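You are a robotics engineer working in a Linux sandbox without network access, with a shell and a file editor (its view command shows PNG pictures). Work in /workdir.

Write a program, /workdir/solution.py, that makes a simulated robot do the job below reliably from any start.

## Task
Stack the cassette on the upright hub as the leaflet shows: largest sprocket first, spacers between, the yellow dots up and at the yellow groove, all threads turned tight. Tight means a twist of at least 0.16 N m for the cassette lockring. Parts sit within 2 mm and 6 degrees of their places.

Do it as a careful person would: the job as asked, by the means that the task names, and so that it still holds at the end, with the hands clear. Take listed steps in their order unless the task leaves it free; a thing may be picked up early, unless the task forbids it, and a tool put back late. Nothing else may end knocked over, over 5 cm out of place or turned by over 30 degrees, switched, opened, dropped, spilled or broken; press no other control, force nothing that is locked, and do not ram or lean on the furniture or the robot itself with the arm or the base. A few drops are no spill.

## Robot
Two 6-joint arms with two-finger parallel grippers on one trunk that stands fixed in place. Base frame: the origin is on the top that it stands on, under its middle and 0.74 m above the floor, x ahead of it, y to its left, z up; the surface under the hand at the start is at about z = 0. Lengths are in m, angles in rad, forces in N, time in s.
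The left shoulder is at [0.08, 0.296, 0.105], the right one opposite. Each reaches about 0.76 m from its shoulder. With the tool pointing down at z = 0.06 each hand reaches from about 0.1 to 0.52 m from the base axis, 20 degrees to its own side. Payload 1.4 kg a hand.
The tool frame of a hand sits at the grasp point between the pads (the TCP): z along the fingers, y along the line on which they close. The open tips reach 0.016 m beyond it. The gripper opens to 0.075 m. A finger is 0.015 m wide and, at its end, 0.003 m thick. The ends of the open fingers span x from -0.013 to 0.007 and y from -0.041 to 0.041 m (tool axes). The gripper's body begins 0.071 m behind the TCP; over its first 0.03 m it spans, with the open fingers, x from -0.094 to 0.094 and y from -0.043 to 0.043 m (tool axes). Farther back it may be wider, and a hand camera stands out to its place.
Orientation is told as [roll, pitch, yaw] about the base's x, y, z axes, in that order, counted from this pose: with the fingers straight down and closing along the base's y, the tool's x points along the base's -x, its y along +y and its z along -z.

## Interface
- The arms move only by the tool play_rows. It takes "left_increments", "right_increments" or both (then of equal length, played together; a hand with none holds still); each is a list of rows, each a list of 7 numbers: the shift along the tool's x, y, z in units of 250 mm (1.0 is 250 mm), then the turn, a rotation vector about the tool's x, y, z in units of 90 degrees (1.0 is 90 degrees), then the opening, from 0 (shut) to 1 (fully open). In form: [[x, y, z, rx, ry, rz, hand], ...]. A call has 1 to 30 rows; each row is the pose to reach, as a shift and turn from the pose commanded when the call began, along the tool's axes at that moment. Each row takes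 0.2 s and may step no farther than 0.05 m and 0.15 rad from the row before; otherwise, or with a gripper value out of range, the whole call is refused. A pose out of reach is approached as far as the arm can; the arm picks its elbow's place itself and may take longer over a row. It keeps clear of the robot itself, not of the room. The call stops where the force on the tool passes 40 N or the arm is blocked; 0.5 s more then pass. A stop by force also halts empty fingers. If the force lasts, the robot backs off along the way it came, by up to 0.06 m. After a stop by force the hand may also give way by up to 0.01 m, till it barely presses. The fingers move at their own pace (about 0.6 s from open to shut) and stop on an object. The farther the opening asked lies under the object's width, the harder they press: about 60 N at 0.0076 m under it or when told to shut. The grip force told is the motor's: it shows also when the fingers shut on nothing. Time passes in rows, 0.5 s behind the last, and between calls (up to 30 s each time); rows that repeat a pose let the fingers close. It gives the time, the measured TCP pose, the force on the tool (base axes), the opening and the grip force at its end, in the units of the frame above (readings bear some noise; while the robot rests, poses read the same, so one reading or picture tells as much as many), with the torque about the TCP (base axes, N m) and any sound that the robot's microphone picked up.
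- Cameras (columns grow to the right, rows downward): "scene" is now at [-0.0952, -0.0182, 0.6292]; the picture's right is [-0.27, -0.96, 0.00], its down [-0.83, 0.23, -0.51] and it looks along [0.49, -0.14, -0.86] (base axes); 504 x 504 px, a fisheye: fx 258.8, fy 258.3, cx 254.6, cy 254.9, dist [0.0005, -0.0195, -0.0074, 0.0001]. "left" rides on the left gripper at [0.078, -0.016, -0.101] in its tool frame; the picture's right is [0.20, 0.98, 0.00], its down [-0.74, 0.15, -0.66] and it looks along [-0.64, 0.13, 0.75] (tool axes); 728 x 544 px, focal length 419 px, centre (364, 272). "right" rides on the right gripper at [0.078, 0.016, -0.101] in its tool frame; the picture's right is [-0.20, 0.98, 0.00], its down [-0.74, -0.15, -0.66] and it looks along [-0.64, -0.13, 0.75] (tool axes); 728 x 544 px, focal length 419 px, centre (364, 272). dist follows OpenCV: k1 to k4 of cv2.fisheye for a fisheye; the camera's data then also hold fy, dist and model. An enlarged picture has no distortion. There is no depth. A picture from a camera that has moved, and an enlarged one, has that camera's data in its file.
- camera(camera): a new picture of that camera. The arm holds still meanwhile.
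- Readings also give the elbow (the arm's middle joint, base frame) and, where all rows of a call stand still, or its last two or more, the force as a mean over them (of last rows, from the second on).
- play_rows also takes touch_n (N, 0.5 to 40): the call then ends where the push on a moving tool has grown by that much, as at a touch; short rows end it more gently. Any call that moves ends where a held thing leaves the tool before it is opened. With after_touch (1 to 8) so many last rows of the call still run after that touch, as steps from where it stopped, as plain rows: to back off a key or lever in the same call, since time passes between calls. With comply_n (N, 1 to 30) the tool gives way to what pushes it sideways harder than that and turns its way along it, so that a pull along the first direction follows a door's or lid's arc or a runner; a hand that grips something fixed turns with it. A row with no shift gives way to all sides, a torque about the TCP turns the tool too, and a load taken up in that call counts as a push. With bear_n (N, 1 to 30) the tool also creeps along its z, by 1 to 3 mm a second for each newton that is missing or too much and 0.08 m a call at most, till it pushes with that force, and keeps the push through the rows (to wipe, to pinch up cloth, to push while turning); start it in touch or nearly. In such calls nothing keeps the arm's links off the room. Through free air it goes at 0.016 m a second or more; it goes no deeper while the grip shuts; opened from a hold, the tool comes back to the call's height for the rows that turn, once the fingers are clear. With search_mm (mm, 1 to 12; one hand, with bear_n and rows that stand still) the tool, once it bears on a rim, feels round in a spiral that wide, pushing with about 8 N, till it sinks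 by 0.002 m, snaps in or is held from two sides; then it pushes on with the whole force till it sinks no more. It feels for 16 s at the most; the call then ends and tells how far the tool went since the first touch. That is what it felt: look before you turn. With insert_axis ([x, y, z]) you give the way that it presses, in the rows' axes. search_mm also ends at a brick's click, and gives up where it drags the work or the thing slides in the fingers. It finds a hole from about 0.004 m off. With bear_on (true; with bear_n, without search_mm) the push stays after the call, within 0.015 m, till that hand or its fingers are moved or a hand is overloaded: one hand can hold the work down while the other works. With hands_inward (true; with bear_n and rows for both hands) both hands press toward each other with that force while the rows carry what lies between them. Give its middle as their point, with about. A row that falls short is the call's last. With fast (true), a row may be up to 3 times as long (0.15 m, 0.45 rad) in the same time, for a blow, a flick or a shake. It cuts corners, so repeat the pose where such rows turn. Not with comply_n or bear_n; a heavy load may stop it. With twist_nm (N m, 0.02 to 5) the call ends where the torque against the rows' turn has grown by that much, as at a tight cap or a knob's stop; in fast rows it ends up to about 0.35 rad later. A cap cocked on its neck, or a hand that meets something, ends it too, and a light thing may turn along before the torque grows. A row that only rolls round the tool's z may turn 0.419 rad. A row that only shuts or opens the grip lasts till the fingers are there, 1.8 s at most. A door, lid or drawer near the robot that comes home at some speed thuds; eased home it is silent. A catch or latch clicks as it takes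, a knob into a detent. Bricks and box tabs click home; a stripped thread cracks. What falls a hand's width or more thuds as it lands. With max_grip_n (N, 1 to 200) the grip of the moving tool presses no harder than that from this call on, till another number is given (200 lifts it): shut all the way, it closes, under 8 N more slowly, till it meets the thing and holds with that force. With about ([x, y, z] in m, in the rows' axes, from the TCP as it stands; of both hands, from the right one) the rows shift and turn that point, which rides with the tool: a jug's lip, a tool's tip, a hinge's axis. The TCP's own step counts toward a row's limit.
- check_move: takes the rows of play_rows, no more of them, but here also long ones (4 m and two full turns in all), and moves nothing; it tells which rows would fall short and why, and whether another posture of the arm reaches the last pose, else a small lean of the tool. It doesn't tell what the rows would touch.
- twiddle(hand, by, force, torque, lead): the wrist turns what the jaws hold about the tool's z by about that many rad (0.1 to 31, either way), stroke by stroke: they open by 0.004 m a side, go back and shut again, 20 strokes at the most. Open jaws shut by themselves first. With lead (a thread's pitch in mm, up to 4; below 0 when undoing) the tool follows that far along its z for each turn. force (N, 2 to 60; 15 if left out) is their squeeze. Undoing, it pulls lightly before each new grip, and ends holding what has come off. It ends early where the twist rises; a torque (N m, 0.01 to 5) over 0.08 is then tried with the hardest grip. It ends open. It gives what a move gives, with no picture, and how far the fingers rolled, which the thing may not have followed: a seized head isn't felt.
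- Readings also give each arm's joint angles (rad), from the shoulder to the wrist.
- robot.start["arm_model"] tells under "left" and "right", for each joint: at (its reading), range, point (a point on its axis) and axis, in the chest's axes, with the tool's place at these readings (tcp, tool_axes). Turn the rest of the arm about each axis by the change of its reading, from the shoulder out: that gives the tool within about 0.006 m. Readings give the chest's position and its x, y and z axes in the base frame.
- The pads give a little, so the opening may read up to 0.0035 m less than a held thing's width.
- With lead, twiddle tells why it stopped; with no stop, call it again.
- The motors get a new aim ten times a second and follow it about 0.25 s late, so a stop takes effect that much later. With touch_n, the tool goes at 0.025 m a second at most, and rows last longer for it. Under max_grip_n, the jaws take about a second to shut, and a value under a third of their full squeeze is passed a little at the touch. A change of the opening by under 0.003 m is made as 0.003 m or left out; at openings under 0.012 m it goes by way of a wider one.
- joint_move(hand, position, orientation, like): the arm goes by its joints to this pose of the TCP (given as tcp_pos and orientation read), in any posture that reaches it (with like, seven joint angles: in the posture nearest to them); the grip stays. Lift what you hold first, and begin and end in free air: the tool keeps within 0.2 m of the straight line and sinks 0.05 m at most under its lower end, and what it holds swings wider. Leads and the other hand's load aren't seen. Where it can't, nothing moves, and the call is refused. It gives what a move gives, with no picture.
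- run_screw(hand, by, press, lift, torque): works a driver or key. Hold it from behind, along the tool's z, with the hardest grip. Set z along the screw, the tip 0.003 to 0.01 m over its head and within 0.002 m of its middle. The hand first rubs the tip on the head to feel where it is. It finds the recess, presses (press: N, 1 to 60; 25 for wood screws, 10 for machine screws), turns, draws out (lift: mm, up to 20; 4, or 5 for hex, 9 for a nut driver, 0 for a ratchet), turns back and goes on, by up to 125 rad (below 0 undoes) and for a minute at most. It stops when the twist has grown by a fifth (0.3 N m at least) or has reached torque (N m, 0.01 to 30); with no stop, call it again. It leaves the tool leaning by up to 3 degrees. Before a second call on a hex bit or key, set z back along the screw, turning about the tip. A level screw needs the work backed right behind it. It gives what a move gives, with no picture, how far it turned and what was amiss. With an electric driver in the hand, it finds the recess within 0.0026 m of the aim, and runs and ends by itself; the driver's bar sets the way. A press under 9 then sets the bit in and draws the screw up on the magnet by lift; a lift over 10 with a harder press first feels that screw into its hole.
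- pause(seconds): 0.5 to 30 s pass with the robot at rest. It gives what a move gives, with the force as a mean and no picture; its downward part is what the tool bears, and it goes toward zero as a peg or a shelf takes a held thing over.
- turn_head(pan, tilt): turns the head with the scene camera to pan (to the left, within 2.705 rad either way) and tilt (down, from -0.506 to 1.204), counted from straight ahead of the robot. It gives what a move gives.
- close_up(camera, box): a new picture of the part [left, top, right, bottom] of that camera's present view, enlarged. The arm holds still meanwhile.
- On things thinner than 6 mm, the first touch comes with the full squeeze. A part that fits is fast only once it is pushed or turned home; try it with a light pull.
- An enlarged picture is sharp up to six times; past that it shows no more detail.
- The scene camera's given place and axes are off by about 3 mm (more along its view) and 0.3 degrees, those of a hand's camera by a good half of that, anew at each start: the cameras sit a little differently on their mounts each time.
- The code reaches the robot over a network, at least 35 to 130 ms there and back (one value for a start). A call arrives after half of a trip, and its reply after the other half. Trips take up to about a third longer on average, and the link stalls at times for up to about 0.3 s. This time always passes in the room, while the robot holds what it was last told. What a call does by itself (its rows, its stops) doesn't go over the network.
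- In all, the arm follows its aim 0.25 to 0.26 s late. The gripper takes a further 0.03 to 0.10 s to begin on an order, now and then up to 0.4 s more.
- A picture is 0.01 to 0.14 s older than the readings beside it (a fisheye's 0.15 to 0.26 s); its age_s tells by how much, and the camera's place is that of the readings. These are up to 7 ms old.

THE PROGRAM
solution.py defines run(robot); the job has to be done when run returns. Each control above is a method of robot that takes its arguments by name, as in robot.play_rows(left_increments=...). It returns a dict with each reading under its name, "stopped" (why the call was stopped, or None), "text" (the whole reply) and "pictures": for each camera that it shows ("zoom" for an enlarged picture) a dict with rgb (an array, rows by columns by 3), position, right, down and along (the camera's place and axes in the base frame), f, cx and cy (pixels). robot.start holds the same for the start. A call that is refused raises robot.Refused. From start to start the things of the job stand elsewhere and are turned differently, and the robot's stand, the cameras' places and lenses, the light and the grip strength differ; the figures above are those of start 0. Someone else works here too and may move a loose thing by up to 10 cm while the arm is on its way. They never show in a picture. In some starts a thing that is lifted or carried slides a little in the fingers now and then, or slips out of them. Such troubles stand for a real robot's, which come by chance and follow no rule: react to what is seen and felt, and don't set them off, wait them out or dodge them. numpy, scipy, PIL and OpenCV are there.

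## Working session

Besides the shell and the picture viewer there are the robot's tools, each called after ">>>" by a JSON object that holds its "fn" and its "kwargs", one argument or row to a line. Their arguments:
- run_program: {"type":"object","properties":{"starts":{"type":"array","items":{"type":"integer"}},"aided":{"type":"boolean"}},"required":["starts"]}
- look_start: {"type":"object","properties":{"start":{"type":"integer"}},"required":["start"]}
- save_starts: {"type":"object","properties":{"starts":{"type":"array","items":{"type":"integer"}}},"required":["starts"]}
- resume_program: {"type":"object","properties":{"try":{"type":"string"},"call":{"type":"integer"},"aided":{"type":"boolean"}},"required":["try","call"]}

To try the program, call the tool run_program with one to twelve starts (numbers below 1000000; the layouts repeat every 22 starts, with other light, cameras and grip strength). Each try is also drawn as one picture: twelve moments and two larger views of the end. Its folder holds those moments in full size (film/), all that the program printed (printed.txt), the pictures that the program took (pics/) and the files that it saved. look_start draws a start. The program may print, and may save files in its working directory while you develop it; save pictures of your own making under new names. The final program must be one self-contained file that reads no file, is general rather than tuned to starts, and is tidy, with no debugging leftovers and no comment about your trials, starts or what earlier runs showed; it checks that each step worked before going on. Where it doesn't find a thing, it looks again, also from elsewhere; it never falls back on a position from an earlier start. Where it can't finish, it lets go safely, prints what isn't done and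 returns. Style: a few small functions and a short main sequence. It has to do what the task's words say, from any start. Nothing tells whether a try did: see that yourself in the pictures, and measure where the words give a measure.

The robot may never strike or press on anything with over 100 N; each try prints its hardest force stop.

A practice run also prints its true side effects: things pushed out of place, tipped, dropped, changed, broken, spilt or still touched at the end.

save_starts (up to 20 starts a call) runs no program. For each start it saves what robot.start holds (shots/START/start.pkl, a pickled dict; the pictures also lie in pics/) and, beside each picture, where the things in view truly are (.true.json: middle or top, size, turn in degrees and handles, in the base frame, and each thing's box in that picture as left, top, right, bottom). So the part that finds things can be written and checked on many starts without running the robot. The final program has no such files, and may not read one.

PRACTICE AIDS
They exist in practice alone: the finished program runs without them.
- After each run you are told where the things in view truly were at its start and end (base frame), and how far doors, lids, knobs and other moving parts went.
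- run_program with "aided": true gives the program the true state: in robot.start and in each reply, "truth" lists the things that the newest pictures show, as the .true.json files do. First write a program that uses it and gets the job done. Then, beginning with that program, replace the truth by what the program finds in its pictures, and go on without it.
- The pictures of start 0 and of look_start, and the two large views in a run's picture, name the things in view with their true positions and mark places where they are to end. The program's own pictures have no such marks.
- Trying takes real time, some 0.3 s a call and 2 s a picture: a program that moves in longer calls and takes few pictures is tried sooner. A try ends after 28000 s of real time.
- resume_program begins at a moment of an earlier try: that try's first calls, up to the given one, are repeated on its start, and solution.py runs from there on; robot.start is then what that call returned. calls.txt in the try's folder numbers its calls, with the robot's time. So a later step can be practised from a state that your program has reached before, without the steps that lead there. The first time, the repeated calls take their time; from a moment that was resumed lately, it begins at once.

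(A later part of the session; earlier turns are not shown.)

View /workdir/tmp/a.png

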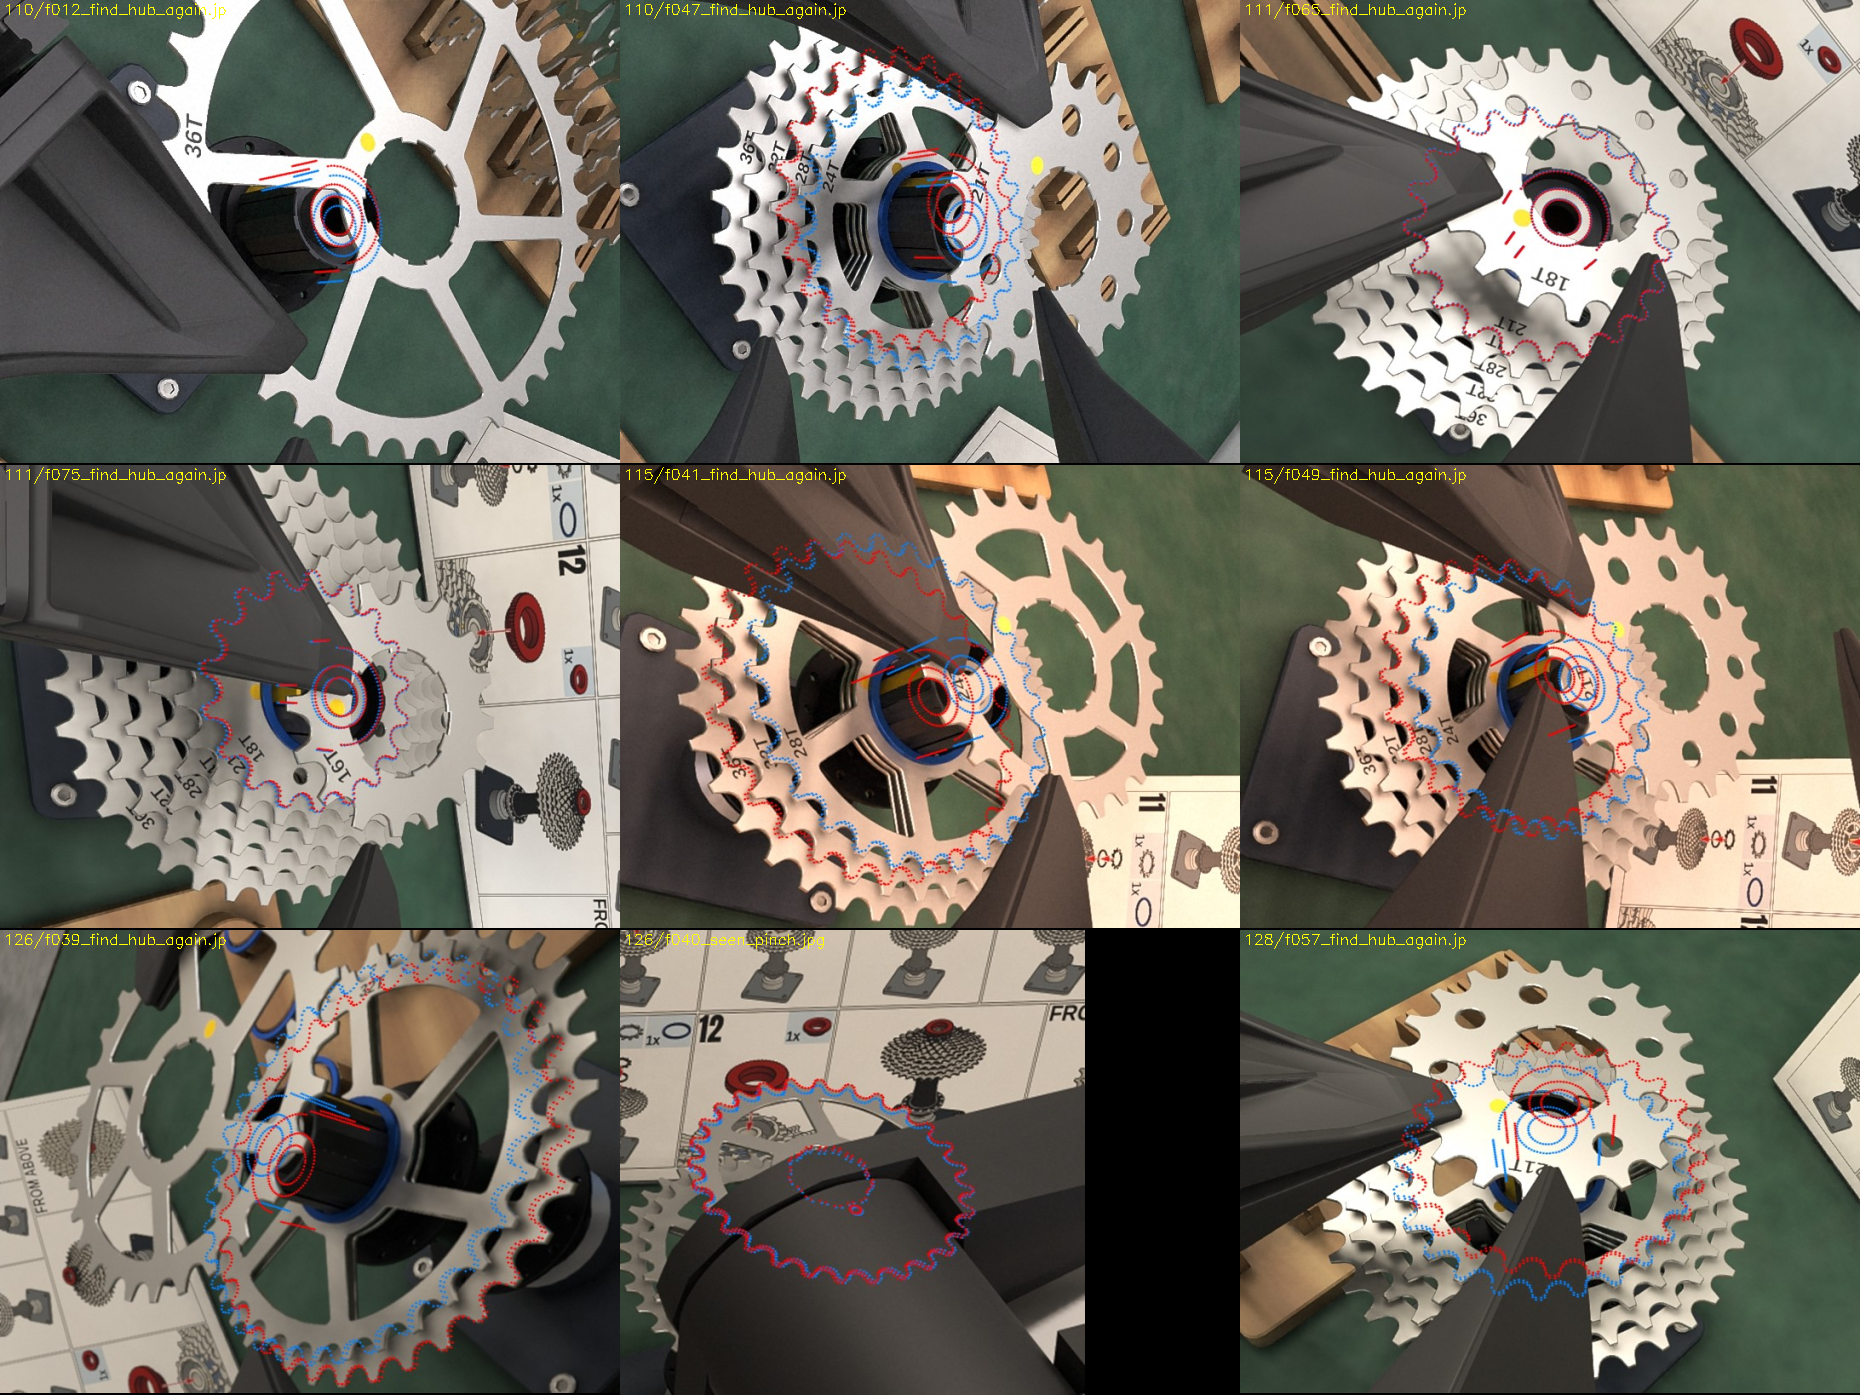

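```bash
cd /workdir; awk '/^\[386 /{f=1} /^\[432 /{f=0} f' runs/041_start126/log.txt | cut -c1-260; ls runs/041_start126 | grep -v "^f[0-9]\|^ck" ; grep -n "^41[01]\b" runs/041_start126/calls.txt | cut -c1-300; cat runs/041_start126/printed.txt | tail -5
```

```text
[386 828s 1100r] plan 21 left from 45 tip -15 side -1 turn 0 rolled 96.6 0.2
[389 839s 1106r] f066 spot_racked share 0.56 off [ 6.4  1.  -6.4] [ 3.4  1.2 -0.2] at [ 239.5 -196.2   54.5]
[394 847s 1111r] pinch_racked left P [ 241.9 -192.2   95.3] lag [ 0.6  0.2 -0.2] [ 0.  -0.1  0.1] F [0.2, -1.3, 1.1] w 1.0 50.5
[396 849s 1114r] lift_from_slot left P [ 242.6 -192.1  116.1] lag [-1.1  1.9 -6.6] [ 1.1  0.6 -0.1] F [0.1, 0.9, -0.8] w 1.0 50.1
[397 855s 1124r]   ?? trouble ('the right arm finds no free way',) ['route', 'travel', 'watchers', 'put_on_pinched']
[399 862s 1130r] f067 seen_pinch share 0.69 off [-0.3 -1.7  3. ] [1.3 1.  0.5] at [ 266.7 -434.7  187.4]
[399 862s 1130r] grip change [-1.9  0.2  1. ] [1.3 1.  0.5]
[404 869s 1137r]   wiggle 1 part [-1.5  0.7  1.3] [ 0.8  0.2 -0.1] aim [0.3 1.5 3.2] [ 1.3  0.3 -0.1] F [-0.9, 3.6, 0.1] w 1.0
[405 874s 1143r]   wiggle 2 part [-0.  -0.1  0.1] [ 0.9  0.2 -0.1] aim [0.3 1.6 1.5] [ 1.3  0.3 -0.1] F [0.1, 3.7, -1.0] w 1.0
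[405 874s 1143r] slip_on -> 0.1 depth -16.0
[407 875s 1146r] f068 seen_pinch share 0.62 off [ 1.4 -1.2  0.3] [ 0.2  0.2 -0. ] at [ 264.9 -434.3  162.9]
[407 875s 1146r] grip change [ 1.2 -1.   1.1] [ 0.2  0.2 -0. ]
[411 879s 1151r]   !! play_rows stopped in row 2 (left hand): the force on the tool passed its limit at 40 N (the readings are from after the stop); the commanded pose is now the measured one []
[411 879s 1151r]   ?? trouble ('the left arm was held up',) ['follow', 'move', 'lower', 'slip_on', 'put_on_pinched']
[413 882s 1160r]   ?? trouble ('the right arm finds no free way',) ['route', 'travel', 'watchers', 'put_on_pinched']
[415 890s 1168r] f069 seen_pinch share 0.67 off [ 0.4 -0.9  1.2] [-0.3 -0.1 -1. ] at [ 266.5 -434.1  196.5]
[415 890s 1168r] grip change [-0.2 -0.1  0.4] [-0.3 -0.1 -1. ]
[420 897s 1176r]   wiggle 1 part [-0.7 -0.3  2.1] [ 0.9  0.  -0.2] aim [ 1.4 -0.5 -4.9] [-0.8  0.1  0.5] F [-1.5, 5.0, 0.3] w 1.0
[421 902s 1180r]   wiggle 2 part [ 0.8 -1.2  0. ] [ 0.9 -0.1 -0.1] aim [ 1.4 -0.5 -5.8] [-0.8  0.1  0.5] F [-0.5, 2.0, -0.9] w 1.0
[422 904s 1182r]   wiggle 1 part [-0.2 -0.8 -0.2] [ 0.9 -0.1  0.7] aim [ 1.4 -0.5 -7.9] [-0.8  0.1  0.5] F [-2.0, 5.3, 0.5] w 1.0
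[423 909s 1186r]   wiggle 2 part [ 2.3 -0.6 -6.8] [ 0.1 -0.1 -0.2] aim [ 1.4 -0.5 -8.2] [-0.8  0.1  0.5] F [-2.4, 8.6, 1.3] w 1.0
[424 912s 1189r]   wiggle 1 part [ 1.4 -0.8 -8.1] [ 0.5 -0.1 -0.4] aim [  1.4  -0.6 -14.7] [-0.8  0.1  0.5] F [0.0, 0.8, -0.9] w 1.0
[425 916s 1193r]   wiggle 2 part [  0.8  -0.7 -14.4] [0. 0. 0.] aim [  1.4  -0.6 -16. ] [-0.8  0.1  0.5] F [-0.4, -0.8, -0.1] w 1.0
[426 919s 1198r]   wiggle 1 part [  0.4  -0.3 -15.3] [ 0.6 -0.2  0. ] aim [  1.4  -0.7 -22.3] [-0.8  0.1  0.5] F [-2.2, 7.8, 0.4] w 1.0
[426 919s 1198r] slip_on -> -15.3 depth -16.0
[431 933s 1215r] f070 find_stacked share 0.56 off [ 0.7 -1.2  0.8] [ 0.7  0.6 -0.1] at [ 265.5 -434.3  141.8]
[431 933s 1215r] STACKED the 21 tooth sprocket [-0.2 -0.2 -0.4] [ 0.7  0.6 -0.1]
[431 933s 1215r] CHECKPOINT 9 call 431
[431 933s 1216r] plan spacer 5 right lean 25 head 10 turn 140 0.5
[433 939s 1221r] f071 spot_flat share 0.98 off [ 6.5 -0.   1. ] [-0.5  0.  -0. ] at [ 279.3 -593.3   28.2]
[446 954s 1237r] f072 line_up share 0.7 off [-0.3  0.5  0.7] [-0.4  0.6 -0. ] at [ 266.  -435.7  186.9]
[446 954s 1237r] f073 find_hub_again share 0.55 off [ 0.2 -0.8 -0.4] [-0.1  0.   0.2] at [ 266.  -434.8  161.6]
[451 961s 1243r]   wiggle 1 part [-0.6  0.8 -1.9] [ 0.3  0.5 -0. ] aim [-0.9  1.9 -2.5] [ 0.3  0.4 -0. ] F [0.2, -1.1, 1.5] w 39.2
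[452 964s 1246r]   wiggle 1 part [-0.7  1.2 -7.9] [ 0.5  0.3 -0.1] aim [-0.9  2.  -7.4] [ 0.3  0.4 -0. ] F [0.7, -0.9, 1.3] w 39.2
[453 966s 1248r]   wiggle 1 part [ -0.8   0.8 -13.3] [ 0.4  0.  -0.4] aim [ -0.9   2.  -13.4] [ 0.3  0.4 -0. ] F [-0.2, -1.0, 0.9] w 39.2
[454 969s 1252r]   wiggle 1 part [ -0.7   0.9 -16.4] [ 0.6  0.6 -0.3] aim [ -1.    2.  -18.8] [ 0.3  0.4 -0. ] F [-0.5, 0.7, 1.3] w 39.2
[455 971s 1262r]   wiggle 1 part [ -0.7   1.3 -16.6] [ 1.   0.8 -0.4] aim [ -1.    2.1 -21.9] [ 0.3  0.4 -0. ] F [-0.1, -0.2, 2.1] w 39.2
[455 971s 1262r] slip_on -> -16.6 depth -18.0
[458 975s 1269r] let_go right P [ 263.  -432.   187.6] lag [-0.8  1.7 -1.2] [ 0.2  0.2 -0. ] F [-2.0, 0.5, -2.6] w 49.3 0.0
[460 979s 1271r] f074 find_stacked share 1.0 off [-0.6  0.2 -0.3] [0.4 0.5 0. ] at [ 266.8 -435.8  142.6]
[460 979s 1271r] STACKED spacer 5 [-0.2 -0.2  0.2] [0.4 0.5 0. ]
[460 979s 1271r] CHECKPOINT 10 call 460
[460 979s 1271r] plan 18 right from -25 tip 20 side 1 turn 60 rolled 0.0 0.3
[462 986s 1276r] f075 spot_racked share 0.61 off [ 1.7 -7.5 11.1] [ 2.3  0.9 -0.9] at [ 192.1 -212.1   50.2]
[468 994s 1281r] pinch_racked right P [ 190.7 -209.    87.4] lag [-0.9  1.7  0.1] [-0.2 -0.1 -0. ] F [-0.5, -0.5, 0.3] w 0.8 50.7
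[471 1000s 1287r] roll_in_slot right P [ 177.1 -146.9   73.9] lag [-0.3  1.6  1.4] [ 0.5 -0.3  0.1] F [-0.7, -2.5, 0.4] w 19.8 0.0
[471 1000s 1287r] plan 18 left from 20 tip 20 side -1 turn 36 rolled 59.1 0.2
[476 1020s 1300r] f076 spot_racked share 0.54 off [  1.2   2.2 -11.5] [ -1.9   1.6 -17.4] at [ 202.9 -207.5   48.9]
[476 1020s 1300r] plan 18 right from -25 tip 5 side 1 turn 53 rolled 41.7 0.2
[480 1036s 1311r] f077 spot_racked share 0.63 off [-2.8 -4.3 11.7] [ 1.2 -1.8  0.5] at [ 192.3 -214.5   49.7]
[485 1044s 1316r] pinch_racked right P [ 190.6 -216.6   89. ] lag [-1.2  2.2  0.4] [-0.1  0.1  0.1] F [0.1, 0.2, -0.9] w 1.0 50.9
[488 1050s 1321r] roll_in_slot right P [ 178.7 -158.8   93.5] lag [0.  1.2 0.9] [ 0.3 -0.1 -0.1] F [-0.6, -1.9, -0.7] w 19.8 0.1
[488 1050s 1321r] plan 18 left from 25 tip 10 side -1 turn 0 rolled 95.5 0.2
[493 1068s 1331r] f078 spot_racked share 0.47 off [  3.5  -0.7 -11. ] [ 0.9  1.8 -9.1] at [ 202.3 -208.7   50. ]
[493 1068s 1331r]   ?? trouble ('the 18 tooth sprocket is not seen in the rack',) ['spot_racked', 'fetch_racked', 'stack', 'stack']
[503 1088s 1343r] plan 18 left from 20 tip 20 side -1 turn 0 rolled 95.5 0.3
[506 1099s 1349r] f079 spot_racked share 0.63 off [ 2.4 -1.5 -4.2] [ 1.   1.4 -9.1] at [ 200.5 -208.    51.4]
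[506 1099s 1349r] plan 18 left from 20 tip 20 side -1 turn 9 rolled 86.4 0.2
[508 1101s 1351r] f080 spot_racked share 0.58 off [ 1.5  1.3 -1. ] [ 0.9  0.2 -0.1] at [ 201.3 -206.3   50.2]
[520 1114s 1358r] pinch_racked left P [ 201.5 -193.    88.5] lag [ 1.7 -0.4 -0.3] [-1.1  0.2 -0.5] F [-0.1, -0.1, 0.4] w 0.6 50.3
[523 1118s 1361r] roll_in_slot left P [ 201.4 -178.1  104.9] lag [ 2.5 -3.2 -3.3] [-1.5  0.2 -0.4] F [-0.4, 0.2, 0.1] w 19.7 0.1
[523 1118s 1362r] plan 18 left from 20 tip 20 side -1 turn 0 rolled 94.9 0.3
[525 1121s 1364r] f081 spot_racked share 0.54 off [ 1.4  0.2 -2. ] [ 1.7 -0.3  2.6] at [ 203.  -204.5   50. ]
[531 1129s 1369r] pinch_racked left P [ 201.9 -192.8   85. ] lag [ 1.3 -1.8 -0.5] [-1.2  0.3 -0.5] F [-1.1, 2.6, 0.0] w 0.8 49.9
[533 1131s 1371r] lift_from_slot left P [ 204.3 -192.6  104.9] lag [ 3.3 -1.7 -0.7] [-1.5  0.3 -0.5] F [-1.5, 3.8, -1.8] w 0.8 50.3
[536 1143s 1381r] f082 find_hub_again share 0.74 off [-1.5  0.3 -2.1] [-0.4 -0.6  0.4] at [ 267.7 -435.9  159.9]
[538 1144s 1384r] f083 seen_pinch share 0.63 off [ -2.  -11.5   1.9] [0.4 1.1 2.6] at [ 268.1 -424.   182.1]
[539 1144s 1385r] f084 seen_pinch share 0.56 off [-3.  -9.4 -0.2] [0.6 0.9 2.6] at [ 269.1 -426.1  180. ]
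[539 1144s 1385r] grip change [-3.9 -9.3 -0.6] [0.5 1.  2.6]
[544 1152s 1392r]   wiggle 1 part [-0.5  0.  -0.3] [ 0.3 -0.1 -0.3] aim [ 1.2 -1.6 -6.1] [-1.1 -0.   0.5] F [-0.4, -1.1, -0.1] w 0.8
[545 1154s 1394r]   wiggle 1 part [ 0.5  0.4 -9.9] [-0.7 -0.4 -0.1] aim [ 1.2 -1.7 -9.4] [-1.1 -0.   0.5] F [2.4, -4.8, -0.7] w 0.8
[546 1157s 1399r]   wiggle 1 part [ -0.6   0.7 -12. ] [ 0.2 -0.3 -0.1] aim [  1.2  -1.9 -19. ] [-1.1 -0.   0.5] F [-0.4, -0.6, 1.6] w 0.8
[547 1160s 1409r]   wiggle 1 part [ -1.2   0.2 -13.8] [ 0.3 -0.2  0.3] aim [  1.2  -1.9 -21.1] [-1.1 -0.   0.5] F [0.4, 1.1, -0.6] w 0.8
[547 1160s 1409r] slip_on -> -13.8 depth -12.0
[549 1162s 1426r]   ?? trouble ('the right arm finds no free way',) ['route', 'travel', 'park', 'stack', 'stack', 'run']
[553 1183s 1437r] f085 find_stacked share 0.56 off [ 0.7 -1.1  0.7] [0.5 0.6 0. ] at [ 265.5 -434.4  145.7]
[553 1183s 1437r] STACKED the 18 tooth sprocket [-0.2 -0.2 -0.4] [0.5 0.6 0. ]
[553 1183s 1437r] CHECKPOINT 11 call 553
[553 1183s 1438r] plan spacer 6 right lean 25 head -30 turn -180 0.4
[555 1187s 1441r] f086 spot_flat share 0.97 off [ 7.9 -2.8  3.2] [-0.7 -0.4 -0. ] at [ 249.6 -661.9   30.4]
[564 1198s 1452r] f087 line_up share 0.79 off [ 0.9 -0.4 -1.3] [ 0.5  0.4 -0. ] at [ 266.3 -435.3  187.1]
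[564 1198s 1452r] f088 find_hub_again share 0.58 off [-0.  -0.9 -0.9] [ 0.5  0.6 -0.1] at [ 266.2 -434.7  161.2]
[569 1206s 1459r]   wiggle 1 part [-0.3  1.2 -3.6] [-0.1  0.3 -0.1] aim [-0.7  2.5 -3.2] [0.4 0.4 0. ] F [0.8, 0.1, 1.6] w 39.2
[570 1209s 1461r]   wiggle 1 part [  0.1   1.3 -10. ] [ 0.4  0.4 -0.1] aim [-0.7  2.5 -9.8] [0.4 0.4 0. ] F [1.3, -0.8, 1.3] w 39.2
[571 1211s 1466r]   wiggle 1 part [ -0.7   1.3 -14.2] [ 0.5  0.5 -0.2] aim [ -0.7   2.5 -16.3] [0.4 0.4 0. ] F [-1.2, 1.2, 0.7] w 39.2
[571 1211s 1466r] slip_on -> -14.2 depth -14.1
[574 1214s 1473r] let_go right P [ 264.5 -433.1  187.6] lag [-0.7  1.7 -1.3] [0.2 0.  0.1] F [-1.3, 1.3, -1.5] w 49.3 0.0
[576 1218s 1476r] f089 find_stacked share 1.0 off [-0.5  0.3 -0.5] [0.3 0.6 0. ] at [ 266.7 -435.8  146.4]
[576 1218s 1476r] STACKED spacer 6 [-0.1 -0.1 -0.1] [0.3 0.6 0. ]
[576 1218s 1476r] CHECKPOINT 12 call 576
[576 1218s 1476r] plan 16 right from -35 tip 10 side 1 turn 70 rolled 0.0 0.3
[578 1226s 1481r] f090 spot_racked share 0.57 off [ 0.8 -6.5 11.7] [ 2.6  0.7 -1.6] at [ 154.9 -219.6   46.7]
[583 1235s 1486r] pinch_racked right P [ 154.9 -223.4   80.1] lag [-1.1  1.5  0.3] [0.1 0.1 0. ] F [0.0, -1.5, -1.6] w 1.0 49.8
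[586 1241s 1492r] roll_in_slot right P [ 140.3 -158.5   69. ] lag [ 0.2  1.4 -0.3] [ 0.5 -0.1  0.2] F [0.0, -1.7, 0.0] w 20.0 0.1
[586 1241s 1492r] plan 16 left from 30 tip 0 side -1 turn 0 rolled 68.4 0.3
[591 1260s 1503r] f091 spot_racked share 0.26 off [  5.3 -11.2  -7.5] [ -1.2   0.2 -17.6] at [ 162.1 -217.2   59. ]
[591 1260s 1503r]   ?? trouble ('the 16 tooth sprocket is not seen in the rack',) ['spot_racked', 'fetch_racked', 'stack', 'stack']
[601 1280s 1517r] plan 16 left from 30 tip 0 side -1 turn 0 rolled 68.4 0.2
[604 1292s 1524r] f092 spot_racked share 0.54 off [ 2.7  0.1 -8.7] [ -0.3   2.1 -21.6] at [ 167.4 -214.7   47.1]
[604 1292s 1524r] plan 16 right from -25 tip -10 side 1 turn 48 rolled 46.9 0.2
[609 1313s 1536r] f093 spot_racked share 0.6 off [-5.6 -2.5 13.8] [ 2.3 -1.6 -0.4] at [ 154.8 -222.8   45.1]
[614 1322s 1542r] pinch_racked right P [ 156.2 -230.3   80.1] lag [-0.7  1.5  0.6] [ 0.1 -0.1  0. ] F [0.9, -0.8, 0.9] w 1.0 50.1
[617 1327s 1547r] roll_in_slot right P [ 147.2 -183.6   97.3] lag [ 0.7  1.6 -0.4] [ 0.3 -0.   0.2] F [-0.7, -1.1, -0.2] w 20.0 0.1
[617 1327s 1547r] plan 16 left from 20 tip 20 side -1 turn 0 rolled 94.6 0.3
[622 1346s 1557r] f094 spot_racked share 0.61 off [  4.1  -1.4 -13.7] [ -0.4   2.3 -13.5] at [ 167.2 -215.8   46.1]
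[622 1346s 1558r] plan 16 left from 40 tip 10 side -1 turn 0 rolled 81.1 0.2
[624 1348s 1560r] f095 spot_racked share 0.6 off [ 2.3 -2.   2.3] [0.1 0.3 0.1] at [ 164.7 -214.3   48.4]
[629 1355s 1564r] pinch_racked left P [ 164.8 -200.    81.5] lag [ 1.8  0.4 -0.1] [-0.8  0.3 -0.2] F [-1.7, 0.6, 0.5] w 0.6 49.8
[634 1360s 1568r] lift_from_slot left P [ 166.5 -199.7  102.7] lag [ 6.  -1.4 -0.3] [-1.5 -0.2 -0.4] F [1.4, -3.4, 1.3] w 0.6 49.5
[635 1365s 1578r]   ?? trouble ('the right arm finds no free way',) ['route', 'travel', 'watchers', 'put_on_pinched']
[637 1371s 1583r] f096 seen_pinch share 0.73 off [-3.3 -4.3  1.6] [1.2 0.8 1.3] at [ 271.6 -432.4  189.1]
[637 1371s 1583r] grip change [-4.2 -3.3  0.5] [1.2 0.8 1.3]
[642 1379s 1589r]   wiggle 1 part [ 0.2 -0.4  2.7] [ 1.   0.4 -0.3] aim [ 2.5 -1.  -5.4] [-0.8  0.3  0.4] F [0.7, -4.9, -2.0] w 0.6
[643 1383s 1593r]   wiggle 2 part [-0.1 -0.9 -3.1] [-0.1  0.1  0.1] aim [ 2.5 -1.  -5.8] [-0.8  0.3  0.4] F [-1.0, 5.1, 1.1] w 0.6
[644 1386s 1597r]   wiggle 1 part [ 0.7 -0.9 -8.5] [ 0.3  0.3 -0.3] aim [  2.4  -1.1 -11.6] [-0.8  0.3  0.4] F [0.4, -1.5, 0.6] w 0.6
[644 1386s 1597r] slip_on -> -8.5 depth -8.1
[649 1400s 1610r] f097 find_stacked share 0.57 off [ 1.  -1.4  0.8] [ 0.6  0.7 -0. ] at [ 265.2 -434.1  149.7]
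[649 1400s 1610r] STACKED the 16 tooth sprocket [-0.2 -0.1 -0.7] [ 0.6  0.7 -0. ]
[649 1400s 1610r] CHECKPOINT 13 call 649
[649 1400s 1611r] plan spacer 7 right lean 25 head -30 turn -180 0.4
[651 1403s 1613r] f098 spot_flat share 0.97 off [ 8.4 -3.   5. ] [-0.9 -0.2 -0. ] at [ 220.1 -727.8   32.2]
[662 1417s 1624r] f099 line_up share 0.75 off [-0.7  0.7  0.1] [ 1.7  0.7 -0. ] at [ 266.7 -434.8  186.7]
[662 1417s 1624r] f100 find_hub_again share 0.57 off [ 0.6 -0.6 -0.6] [-0.  -0.4 -0.1] at [ 265.6 -434.9  161.4]
[667 1424s 1630r]   wiggle 1 part [-0.5  1.  -2. ] [ 0.1  0.4 -0.2] aim [-0.5  2.  -2.6] [ 0.1  0.2 -0.2] F [-0.5, -1.1, -0.4] w 39.0
[668 1426s 1632r]   wiggle 1 part [-0.7  1.4 -7.8] [ 0.1  0.3 -0.2] aim [-0.6  2.  -7.6] [ 0.1  0.2 -0.2] F [0.2, 1.0, 0.4] w 39.0
[669 1429s 1641r]   wiggle 1 part [-1.2  1.5 -9.4] [ 0.5  0.7 -0.3] aim [ -0.7   2.1 -13.4] [ 0.1  0.2 -0.2] F [-0.2, 0.0, 1.1] w 39.0
[669 1429s 1641r] slip_on -> -9.4 depth -10.1
[672 1432s 1652r] let_go right P [ 263.3 -432.3  187.7] lag [-0.2  2.2 -1. ] [ 0.2  0.1 -0. ] F [-0.7, 1.2, -1.7] w 49.1 0.1
[674 1436s 1655r] f101 find_stacked share 1.0 off [-0.5  0.1 -0.5] [0.3 0.6 0. ] at [ 266.7 -435.6  150.4]
[674 1436s 1655r] STACKED spacer 7 [-0.3 -0.2 -0.1] [0.3 0.6 0. ]
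[674 1436s 1655r] CHECKPOINT 14 call 674
[674 1436s 1655r] plan the 14 tooth sprocket right lean 25 head 129 turn 0 0.0
[676 1440s 1657r] f102 spot_flat share 0.67 off [ 1.2  2.2 -3.2] [ 0.9  0.2 -0.2] at [ 134.4 -546.2   26.8]
[683 1450s 1669r] f103 line_up share 0.63 off [-0.3  0.5  0.9] [0.6 0.9 0.2] at [ 264.9 -432.2  185.4]
[683 1450s 1669r] f104 find_hub_again share 0.47 off [ 0.5 -0.1 -0.3] [ 0.4 -0.8 -0.7] at [ 265.7 -435.5  161.7]
[688 1457s 1674r]   wiggle 1 part [-0.5  1.3 -0.1] [0.1 0.8 0.1] aim [-1.   3.3 -2.1] [ 0.4  0.3 -0. ] F [-0.9, 1.7, 1.7] w 59.2
[689 1460s 1676r]   wiggle 1 part [ 0.1  1.3 -5.2] [ 0.3  0.2 -0.1] aim [-1.1  3.3 -5.3] [ 0.4  0.3 -0. ] F [0.8, -0.9, -0.1] w 59.2
[690 1462s 1683r]   wiggle 1 part [ 0.1  1.4 -8.7] [0.5 0.4 0.2] aim [ -1.2   3.3 -10.4] [ 0.4  0.3 -0. ] F [0.8, 0.4, 3.7] w 59.2
[690 1462s 1683r] slip_on -> -8.7 depth -8.2
[693 1466s 1693r] let_go right P [ 262.  -433.3  184.8] lag [-1.7  0.7 -2.2] [ 0.2  0.  -0.1] F [-0.8, -0.4, -0.7] w 69.1 0.2
[695 1470s 1696r] f105 find_stacked share 0.58 off [ 0.8 -0.8  0.4] [ 0.5  0.3 -0.5] at [ 265.4 -434.8  153.2]
[695 1470s 1696r] STACKED the 14 tooth sprocket [ 0.1  0.1 -0.6] [ 0.5  0.3 -0.5]
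[695 1470s 1696r] CHECKPOINT 15 call 695
[695 1470s 1696r] plan spacer 8 right lean 25 head -30 turn -180 0.4
[697 1473s 1699r] f106 spot_flat share 0.95 off [3.3 2.3 6.6] [-1.1 -0.3 -0. ] at [ 192.1 -794.1   35.6]
[705 1484s 1708r] f107 line_up share 0.77 off [ 0.2  0.3 -0.6] [ 2.4  0.7 -0. ] at [ 266.  -436.8  187. ]
[705 1484s 1708r] f108 find_hub_again share 0.59 off [ 1.  -1.   0.5] [-0.  -0.4 -0.4] at [ 265.2 -434.5  162.5]
[710 1492s 1714r]   wiggle 1 part [-0.6  0.9 -1.8] [0.4 0.4 0.1] aim [-1.   1.8 -3.2] [0.1 0.1 0.2] F [-0.2, -0.3, 1.5] w 39.0
[711 1494s 1719r]   wiggle 1 part [-1.1  1.4 -6.9] [0.5 0.3 0. ] aim [-1.   1.8 -8. ] [0.1 0.1 0.2] F [0.2, 0.7, 1.0] w 39.0
[711 1494s 1719r] slip_on -> -6.9 depth -6.2
[714 1497s 1733r] let_go right P [ 263.7 -432.8  188.5] lag [-0.3  1.8 -0.6] [0.4 0.1 0.1] F [-0.5, 0.0, -1.7] w 49.1 0.1
[716 1502s 1736r] f109 find_stacked share 1.0 off [-0.5 -0.  -0.8] [0.3 0.5 0. ] at [ 266.7 -435.6  154. ]
[716 1502s 1736r] STACKED spacer 8 [-0.3 -0.2 -0.6] [0.3 0.5 0. ]
[716 1502s 1736r] CHECKPOINT 16 call 716
[716 1502s 1736r] plan the 12 tooth sprocket right lean 25 head 120 turn 0 0.0
[718 1504s 1738r] f110 spot_flat share 0.64 off [ 1.8  3.7 -4.2] [ 1.3  0.2 -0.2] at [  97.8 -630.    29.3]
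[726 1515s 1746r] f111 line_up share 0.58 off [ 0.7 -1.3  0.6] [1.5 0.5 0.2] at [ 263.8 -432.1  187. ]
[726 1515s 1746r] f112 find_hub_again share 0.49 off [ 1.2 -0.8  1.1] [ 0.9 -1.4 -0.2] at [ 265.  -434.8  163.1]
[731 1522s 1751r]   wiggle 1 part [-1.6  1.1 -1.5] [ 0.3  0.6 -0.2] aim [-1.8  3.6 -3.2] [ 0.5  0.2 -0.1] F [-0.5, 1.1, -1.4] w 51.8
[732 1525s 1753r]   wiggle 1 part [-1.1  2.3 -1.9] [ 0.9  0.8 -0. ] aim [-2.   3.5 -7.7] [ 0.5  0.2 -0.1] F [1.3, 0.0, 5.5] w 51.8
[733 1530s 1771r]   wiggle 2 part [-0.6  2.2 -6.8] [0.6 0.1 0. ] aim [-2.   3.5 -8.1] [ 0.5  0.2 -0.1] F [-0.1, 1.2, 0.0] w 51.8
[733 1530s 1771r] slip_on -> -6.8 depth -4.2
[736 1533s 1784r] let_go right P [ 264.  -434.   186.1] lag [-1.3  2.1 -0.9] [-0.1 -0.  -0.2] F [-0.8, 1.0, -0.9] w 61.9 0.0
[738 1537s 1787r] f113 find_stacked share 0.57 off [ 0.3 -0.4 -0.3] [ 0.2 -0.1 -0.6] at [ 265.9 -435.1  156.5]
[738 1537s 1787r] STACKED the 12 tooth sprocket [-0.  -0.  -0.7] [ 0.2 -0.1 -0.6]
[738 1537s 1787r] CHECKPOINT 17 call 738
[738 1537s 1787r] plan spacer 9 right lean 30 head -30 turn -180 0.4
[740 1541s 1790r] f114 spot_flat share 0.97 off [2.3 3.4 7.3] [-1.3 -0.2  0. ] at [ 162.5 -860.1   38.8]
[747 1550s 1798r] f115 line_up share 0.71 off [-1.2  0.7 -0.6] [ 1.3 -0.1 -0. ] at [ 268.  -436.2  185.4]
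[747 1550s 1798r] f116 find_hub_again share 0.61 off [-0.1 -0.7 -0.3] [ 0.2  1.2 -0.6] at [ 266.3 -434.9  161.7]
[752 1558s 1805r]   wiggle 1 part [-0.5  1.2 -2.3] [ 0.   0.4 -0.4] aim [-0.9  2.5 -2.7] [ 0.1  0.3 -0.3] F [0.0, -0.7, 1.0] w 39.0
[752 1558s 1805r] slip_on -> -2.3 depth -2.2
[755 1561s 1823r] let_go right P [ 261.1 -431.7  187.8] lag [-1.1  2.1 -1.4] [ 0.1 -0.   0. ] F [-1.0, 0.6, -1.0] w 49.1 0.1
[757 1565s 1825r] f117 find_stacked share 0.95 off [-0.5  0.1 -1.2] [-0.   0.3  0. ] at [ 266.7 -435.7  157.6]
[757 1565s 1825r] STACKED spacer 9 [-0.2 -0.2 -0.8] [-0.   0.3  0. ]
[757 1565s 1825r] CHECKPOINT 18 call 757
[757 1565s 1825r] plan the 11 tooth sprocket right lean 25 head 139 turn 0 0.0
[759 1568s 1828r] f118 spot_flat share 0.63 off [ 0.9  2.6 -3.7] [ 1.  -0.2 -0. ] at [  64.2 -707.2   32.8]
[767 1579s 1837r] f119 line_up share 0.57 off [ 0.9 -0.8  0.4] [1.8 0.3 1.4] at [ 265.8 -431.2  184.8]
[767 1579s 1837r] f120 find_hub_again share 0.49 off [ 0.8  0.2 -0.6] [ 0.2  1.  -0.1] at [ 265.4 -435.8  161.4]
[773 1587s 1843r] rim 0.3
[778 1593s 1848r]   wiggle 1 part [-0.8  0.4 -0.1] [0.5 0.5 0. ] aim [-1.1  2.3 -3.1] [0.4 0.3 0.2] F [-1.4, 0.6, 0.6] w 46.6
[779 1596s 1865r]   wiggle 1 part [-0.9  1.4 -1.9] [0.8 0.9 0.3] aim [-1.1  2.3 -6.3] [0.4 0.3 0.2] F [0.8, -0.5, 3.3] w 46.6
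[779 1596s 1865r] slip_on -> -1.9 depth -0.2
[782 1599s 1878r] let_go right P [ 266.5 -436.2  184.9] lag [-1.1  2.6 -1.6] [0.1 0.2 0.1] F [-0.8, 0.0, -0.7] w 56.6 0.0
[784 1603s 1882r] f121 find_stacked share 0.52 off [ 0.1 -0.2 -0.3] [-0.3 -0.3 -0. ] at [ 266.1 -435.4  160.5]
[784 1603s 1882r] STACKED the 11 tooth sprocket [-0.  -0.  -0.4] [-0.3 -0.3 -0. ]
[784 1603s 1882r] CHECKPOINT 19 call 784
[784 1603s 1882r] plan the lockring right lean 25 head -70 turn -90 0.5
[786 1606s 1885r] f122 spot_flat share 0.86 off [ 0.3 -0.6  3.7] [-2.   0.1 -4. ] at [  29.  -785.2   39.5]
[794 1618s 1898r] f123 line_up share 0.7 off [0.8 0.2 0.3] [0.5 2.  3.6] at [ 264.9 -434.3  191.5]
[794 1618s 1898r] f124 find_hub_again share 0.68 off [ 1.1 -2.3 -1.3] [ 0.1 -0.4  1.5] at [ 265.1 -433.3  160.8]
[799 1626s 1905r]   wiggle 1 part [0.3 0.2 7.4] [ 0.4  0.3 -0.2] aim [-0.4  1.9  4.7] [0.4 0.3 0.2] F [0.2, -1.6, 3.7] w 38.6
[801 1634s 1914r] stroke False part [0.9 1.1 5.6] [   0.7    1.1 -107.5] M [0.14, 0.34, 0.01] w 38.6
[803 1637s 1917r] start_thread right P [ 264.8 -435.1  181.7] lag [-0.1 -0.   0.2] [-0.2 -0.  -0.1] F [2.4, -1.3, 2.5] w 38.6 50.4
[806 1640s 1919r] let_go right P [ 264.1 -433.4  183.1] lag [-0.7  1.7 -1.6] [0.2 0.1 0.1] F [-1.2, 0.0, -0.2] w 48.5 0.1
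[808 1644s 1922r] f125 spot_flat share 0.62 off [ 1.  -2.2 -0.1] [-0.2 -0.   0.5] at [ 264.2 -434.5  167.7]
[815 1658s 1933r] stroke False part [1.8 0.  4.9] [   0.1    0.8 -109.6] M [-0.07, 0.2, 0.06] w 38.6
[818 1661s 1935r] let_go right P [ 263.1 -433.7  181.9] lag [-1.7  1.  -2. ] [0.1 0.1 0.1] F [0.1, 0.6, -1.2] w 48.5 0.0
[820 1666s 1938r] f126 spot_flat share 0.61 off [ 0.2 -0.1 -0.3] [-0.3  0.   3.5] at [ 264.  -434.4  167.4]
[826 1679s 1949r] stroke False part [1.7 0.4 4.9] [   0.1    0.7 -119.9] M [0.15, -0.06, 0.08] w 38.7
[829 1682s 1951r] let_go right P [ 263.3 -433.   181.9] lag [-1.6  1.5 -0.6] [ 0.2  0.4 -0.2] F [-0.6, 0.3, -1.0] w 48.6 0.0
[831 1686s 1954r] f127 spot_flat share 0.69 off [0.  0.2 0. ] [-0.3 -0.  -3.9] at [ 264.  -434.6  167.4]
[839 1701s 1965r] stroke False part [ 1.8 -0.1  4.6] [  -0.     0.4 -109.6] M [-0.13, -0.34, 0.07] w 38.7
[842 1703s 1967r] let_go right P [ 263.5 -433.8  182.1] lag [-1.5  1.1 -1.7] [ 0.   0.3 -0.2] F [0.4, -0.3, 0.1] w 48.8 0.1
[844 1708s 1970r] f128 spot_flat share 0.71 off [-0.  -0.2 -0.8] [-0.3 -0.1 -1.5] at [ 264.  -434.4  166.5]
[850 1721s 1981r] stroke False part [ 1.8 -0.2  4. ] [   0.4    0.7 -110. ] M [0.14, 0.0, 0.03] w 38.6
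[853 1724s 1983r] let_go right P [ 263.9 -433.2  181.5] lag [-0.9  1.3 -1.1] [-0.   0.3 -0.1] F [-1.4, -0.8, -1.3] w 48.6 0.1
[855 1728s 1986r] f129 spot_flat share 0.7 off [-0.   0.2 -0.2] [-0.3 -0.1  0.4] at [ 264.  -434.6  166.4]
[861 1741s 1997r] stroke False part [1.9 0.1 3.8] [  -0.1    0.7 -109.3] M [-0.03, -0.03, 0.09] w 38.6
[864 1744s 2000r] let_go right P [ 264.2 -432.1  180.1] lag [-0.6  2.  -2.1] [ 0.2  0.3 -0.2] F [-1.2, 0.0, -0.8] w 48.5 0.1
[866 1748s 2003r] f130 spot_flat share 0.68 off [ 0.3 -0.4 -0.2] [-0.3 -0.   3.1] at [ 263.7 -434.3  166.2]
[876 1764s 2015r] stroke False part [ 1.6 -0.   3.6] [  -0.1    1.  -109.5] M [0.03, 0.06, 0.05] w 38.7
[879 1767s 2017r] let_go right P [ 263.3 -433.4  181.7] lag [-1.2  1.3 -1.4] [-0.   0.4  0.1] F [-0.7, -1.4, 0.3] w 48.8 0.1
[881 1772s 2020r] f131 spot_flat share 0.7 off [-0.6 -0.2 -0.4] [-0.3 -0.  -1. ] at [ 264.2 -434.   165.9]
[888 1786s 2032r] stroke False part [1.4 0.2 3.4] [   0.1    1.  -109.9] M [-0.06, 0.3, 0.05] w 38.6
[891 1788s 2034r] let_go right P [ 263.4 -433.6  180.9] lag [-1.2  1.3 -1.7] [-0.1  0.1  0.1] F [-0.9, 0.6, -0.8] w 48.6 0.0
[893 1793s 2036r] f132 spot_flat share 0.68 off [-0.   0.6 -0.3] [-0.3  0.1  1. ] at [ 264.3 -434.6  165.6]
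[902 1808s 2048r] stroke False part [1.7 0.6 3.3] [   0.1    0.9 -110. ] M [0.1, -0.04, 0.04] w 38.6
[905 1811s 2050r] let_go right P [ 263.5 -433.1  180.3] lag [-1.2  1.4 -1.7] [-0.   0.2 -0. ] F [-0.8, -0.8, -0.8] w 48.5 0.1
[907 1815s 2053r] f133 spot_flat share 0.68 off [ 0.2 -0.2 -0.1] [-0.3 -0.   3.3] at [ 264.1 -434.4  165.5]
[913 1828s 2127r] stroke False part [ 1.6 -0.2  2.9] [   0.1    0.7 -109.8] M [0.04, 0.0, 0.08] w 38.7
[916 1831s 2141r] let_go right P [ 263.7 -433.1  179.3] lag [-1.5  1.6 -2.2] [ 0.2  0.2 -0. ] F [-0.1, -0.4, -0.2] w 48.8 0.2
[918 1835s 2144r] f134 spot_flat share 0.71 off [ 0.  -0.2 -0.4] [-0.3 -0.  -1.5] at [ 264.1 -434.2  165.1]
[924 1848s 2273r] stroke False part [ 1.4 -0.1  2.4] [   0.1    0.5 -109.6] M [-0.14, -0.02, 0.09] w 38.6
[927 1851s 2287r] let_go right P [ 263.8 -432.6  180.5] lag [-1.2  2.2 -0.9] [0.  0.3 0.1] F [-0.5, -0.8, -0.4] w 48.5 0.0
[929 1855s 2290r] f135 spot_flat share 0.69 off [-0.  -0.2 -0.3] [-0.3 -0.1 -6.5] at [ 264.1 -434.1  164.8]
[935 1868s 2371r] stroke False part [1.  0.6 2.4] [   0.3    1.2 -109.8] M [0.06, 0.06, 0.08] w 38.6
[938 1870s 2385r] let_go right P [ 263.4 -434.3  179.4] lag [-1.5  0.6 -2.1] [ 0.1  0.3 -0.1] F [-1.3, -0.2, -1.2] w 48.5 0.0
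[940 1875s 2388r] f136 spot_flat share 0.68 off [-0.4  0.3 -0.4] [-0.3 -0.1 -3.8] at [ 264.5 -434.3  164.4]
[946 1889s 2556r] stroke False part [1.8 0.5 2. ] [   0.6    0.6 -108.8] M [-0.04, -0.09, 0.3] w 38.7
[949 1892s 2570r] let_go right P [ 263.8 -433.9  179.6] lag [-0.9  1.3 -1.6] [ 0.2  0.3 -0.3] F [-0.4, 0.1, -0.4] w 48.8 0.1
[951 1896s 2573r] f137 spot_flat share 0.64 off [ 0.3  0.1 -0.4] [-0.2 -0.1  1. ] at [ 264.2 -434.5  164. ]
[956 1902s 2622r]   !! play_rows stopped in row 3 (right hand): the torque grew by the amount asked; the commanded pose is now the measured one []
[956 1902s 2622r] stroke True part [ 1.8 -0.8  1.8] [ 0.6  0.2 -4.5] M [-0.02, 0.0, -0.03] w 38.6
[959 1905s 2630r] let_go right P [ 264.  -433.4  180.8] lag [-0.2  0.7 -0.8] [0.4 0.2 0.1] F [-0.3, -0.2, -0.7] w 48.5 0.1
[961 1909s 2632r] f138 spot_flat share 0.65 off [-0.4 -0.4  0.3] [-0.3 -0.1 -2.3] at [ 264.5 -434.   164.3]
[966 1914s 2662r]   !! play_rows stopped in row 3 (right hand): the torque grew by the amount asked; the commanded pose is now the measured one []
[966 1914s 2662r] stroke True part [ 1.8 -1.2  2.3] [ 0.2  0.2 -0.5] M [0.07, -0.05, -0.06] w 38.6
[969 1917s 2676r] let_go right P [ 263.7 -434.1  181. ] lag [-0.5  0.3 -0.5] [-0.1 -0.1 -0.2] F [-0.1, 0.3, -0.7] w 48.6 0.1
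[972 1922s 2679r] f139 find_stacked share 0.76 off [ 1.5 -1.8  0.7] [ 0.6  0.8 -1.5] at [ 264.7 -433.7  166.7]
[972 1922s 2679r] STACKED the lockring [-0.1 -0.1 -1.3] [ 0.6  0.8 -1.5]
[972 1922s 2679r] mem 259 cpu 127.583117821
calls.txt
film
film.png
log.txt
pics
printed.txt
solution.py
410:410 878.3 s play_rows
411:411 879.3 s play_rows
The cassette is stacked and the lockring is tight.
```

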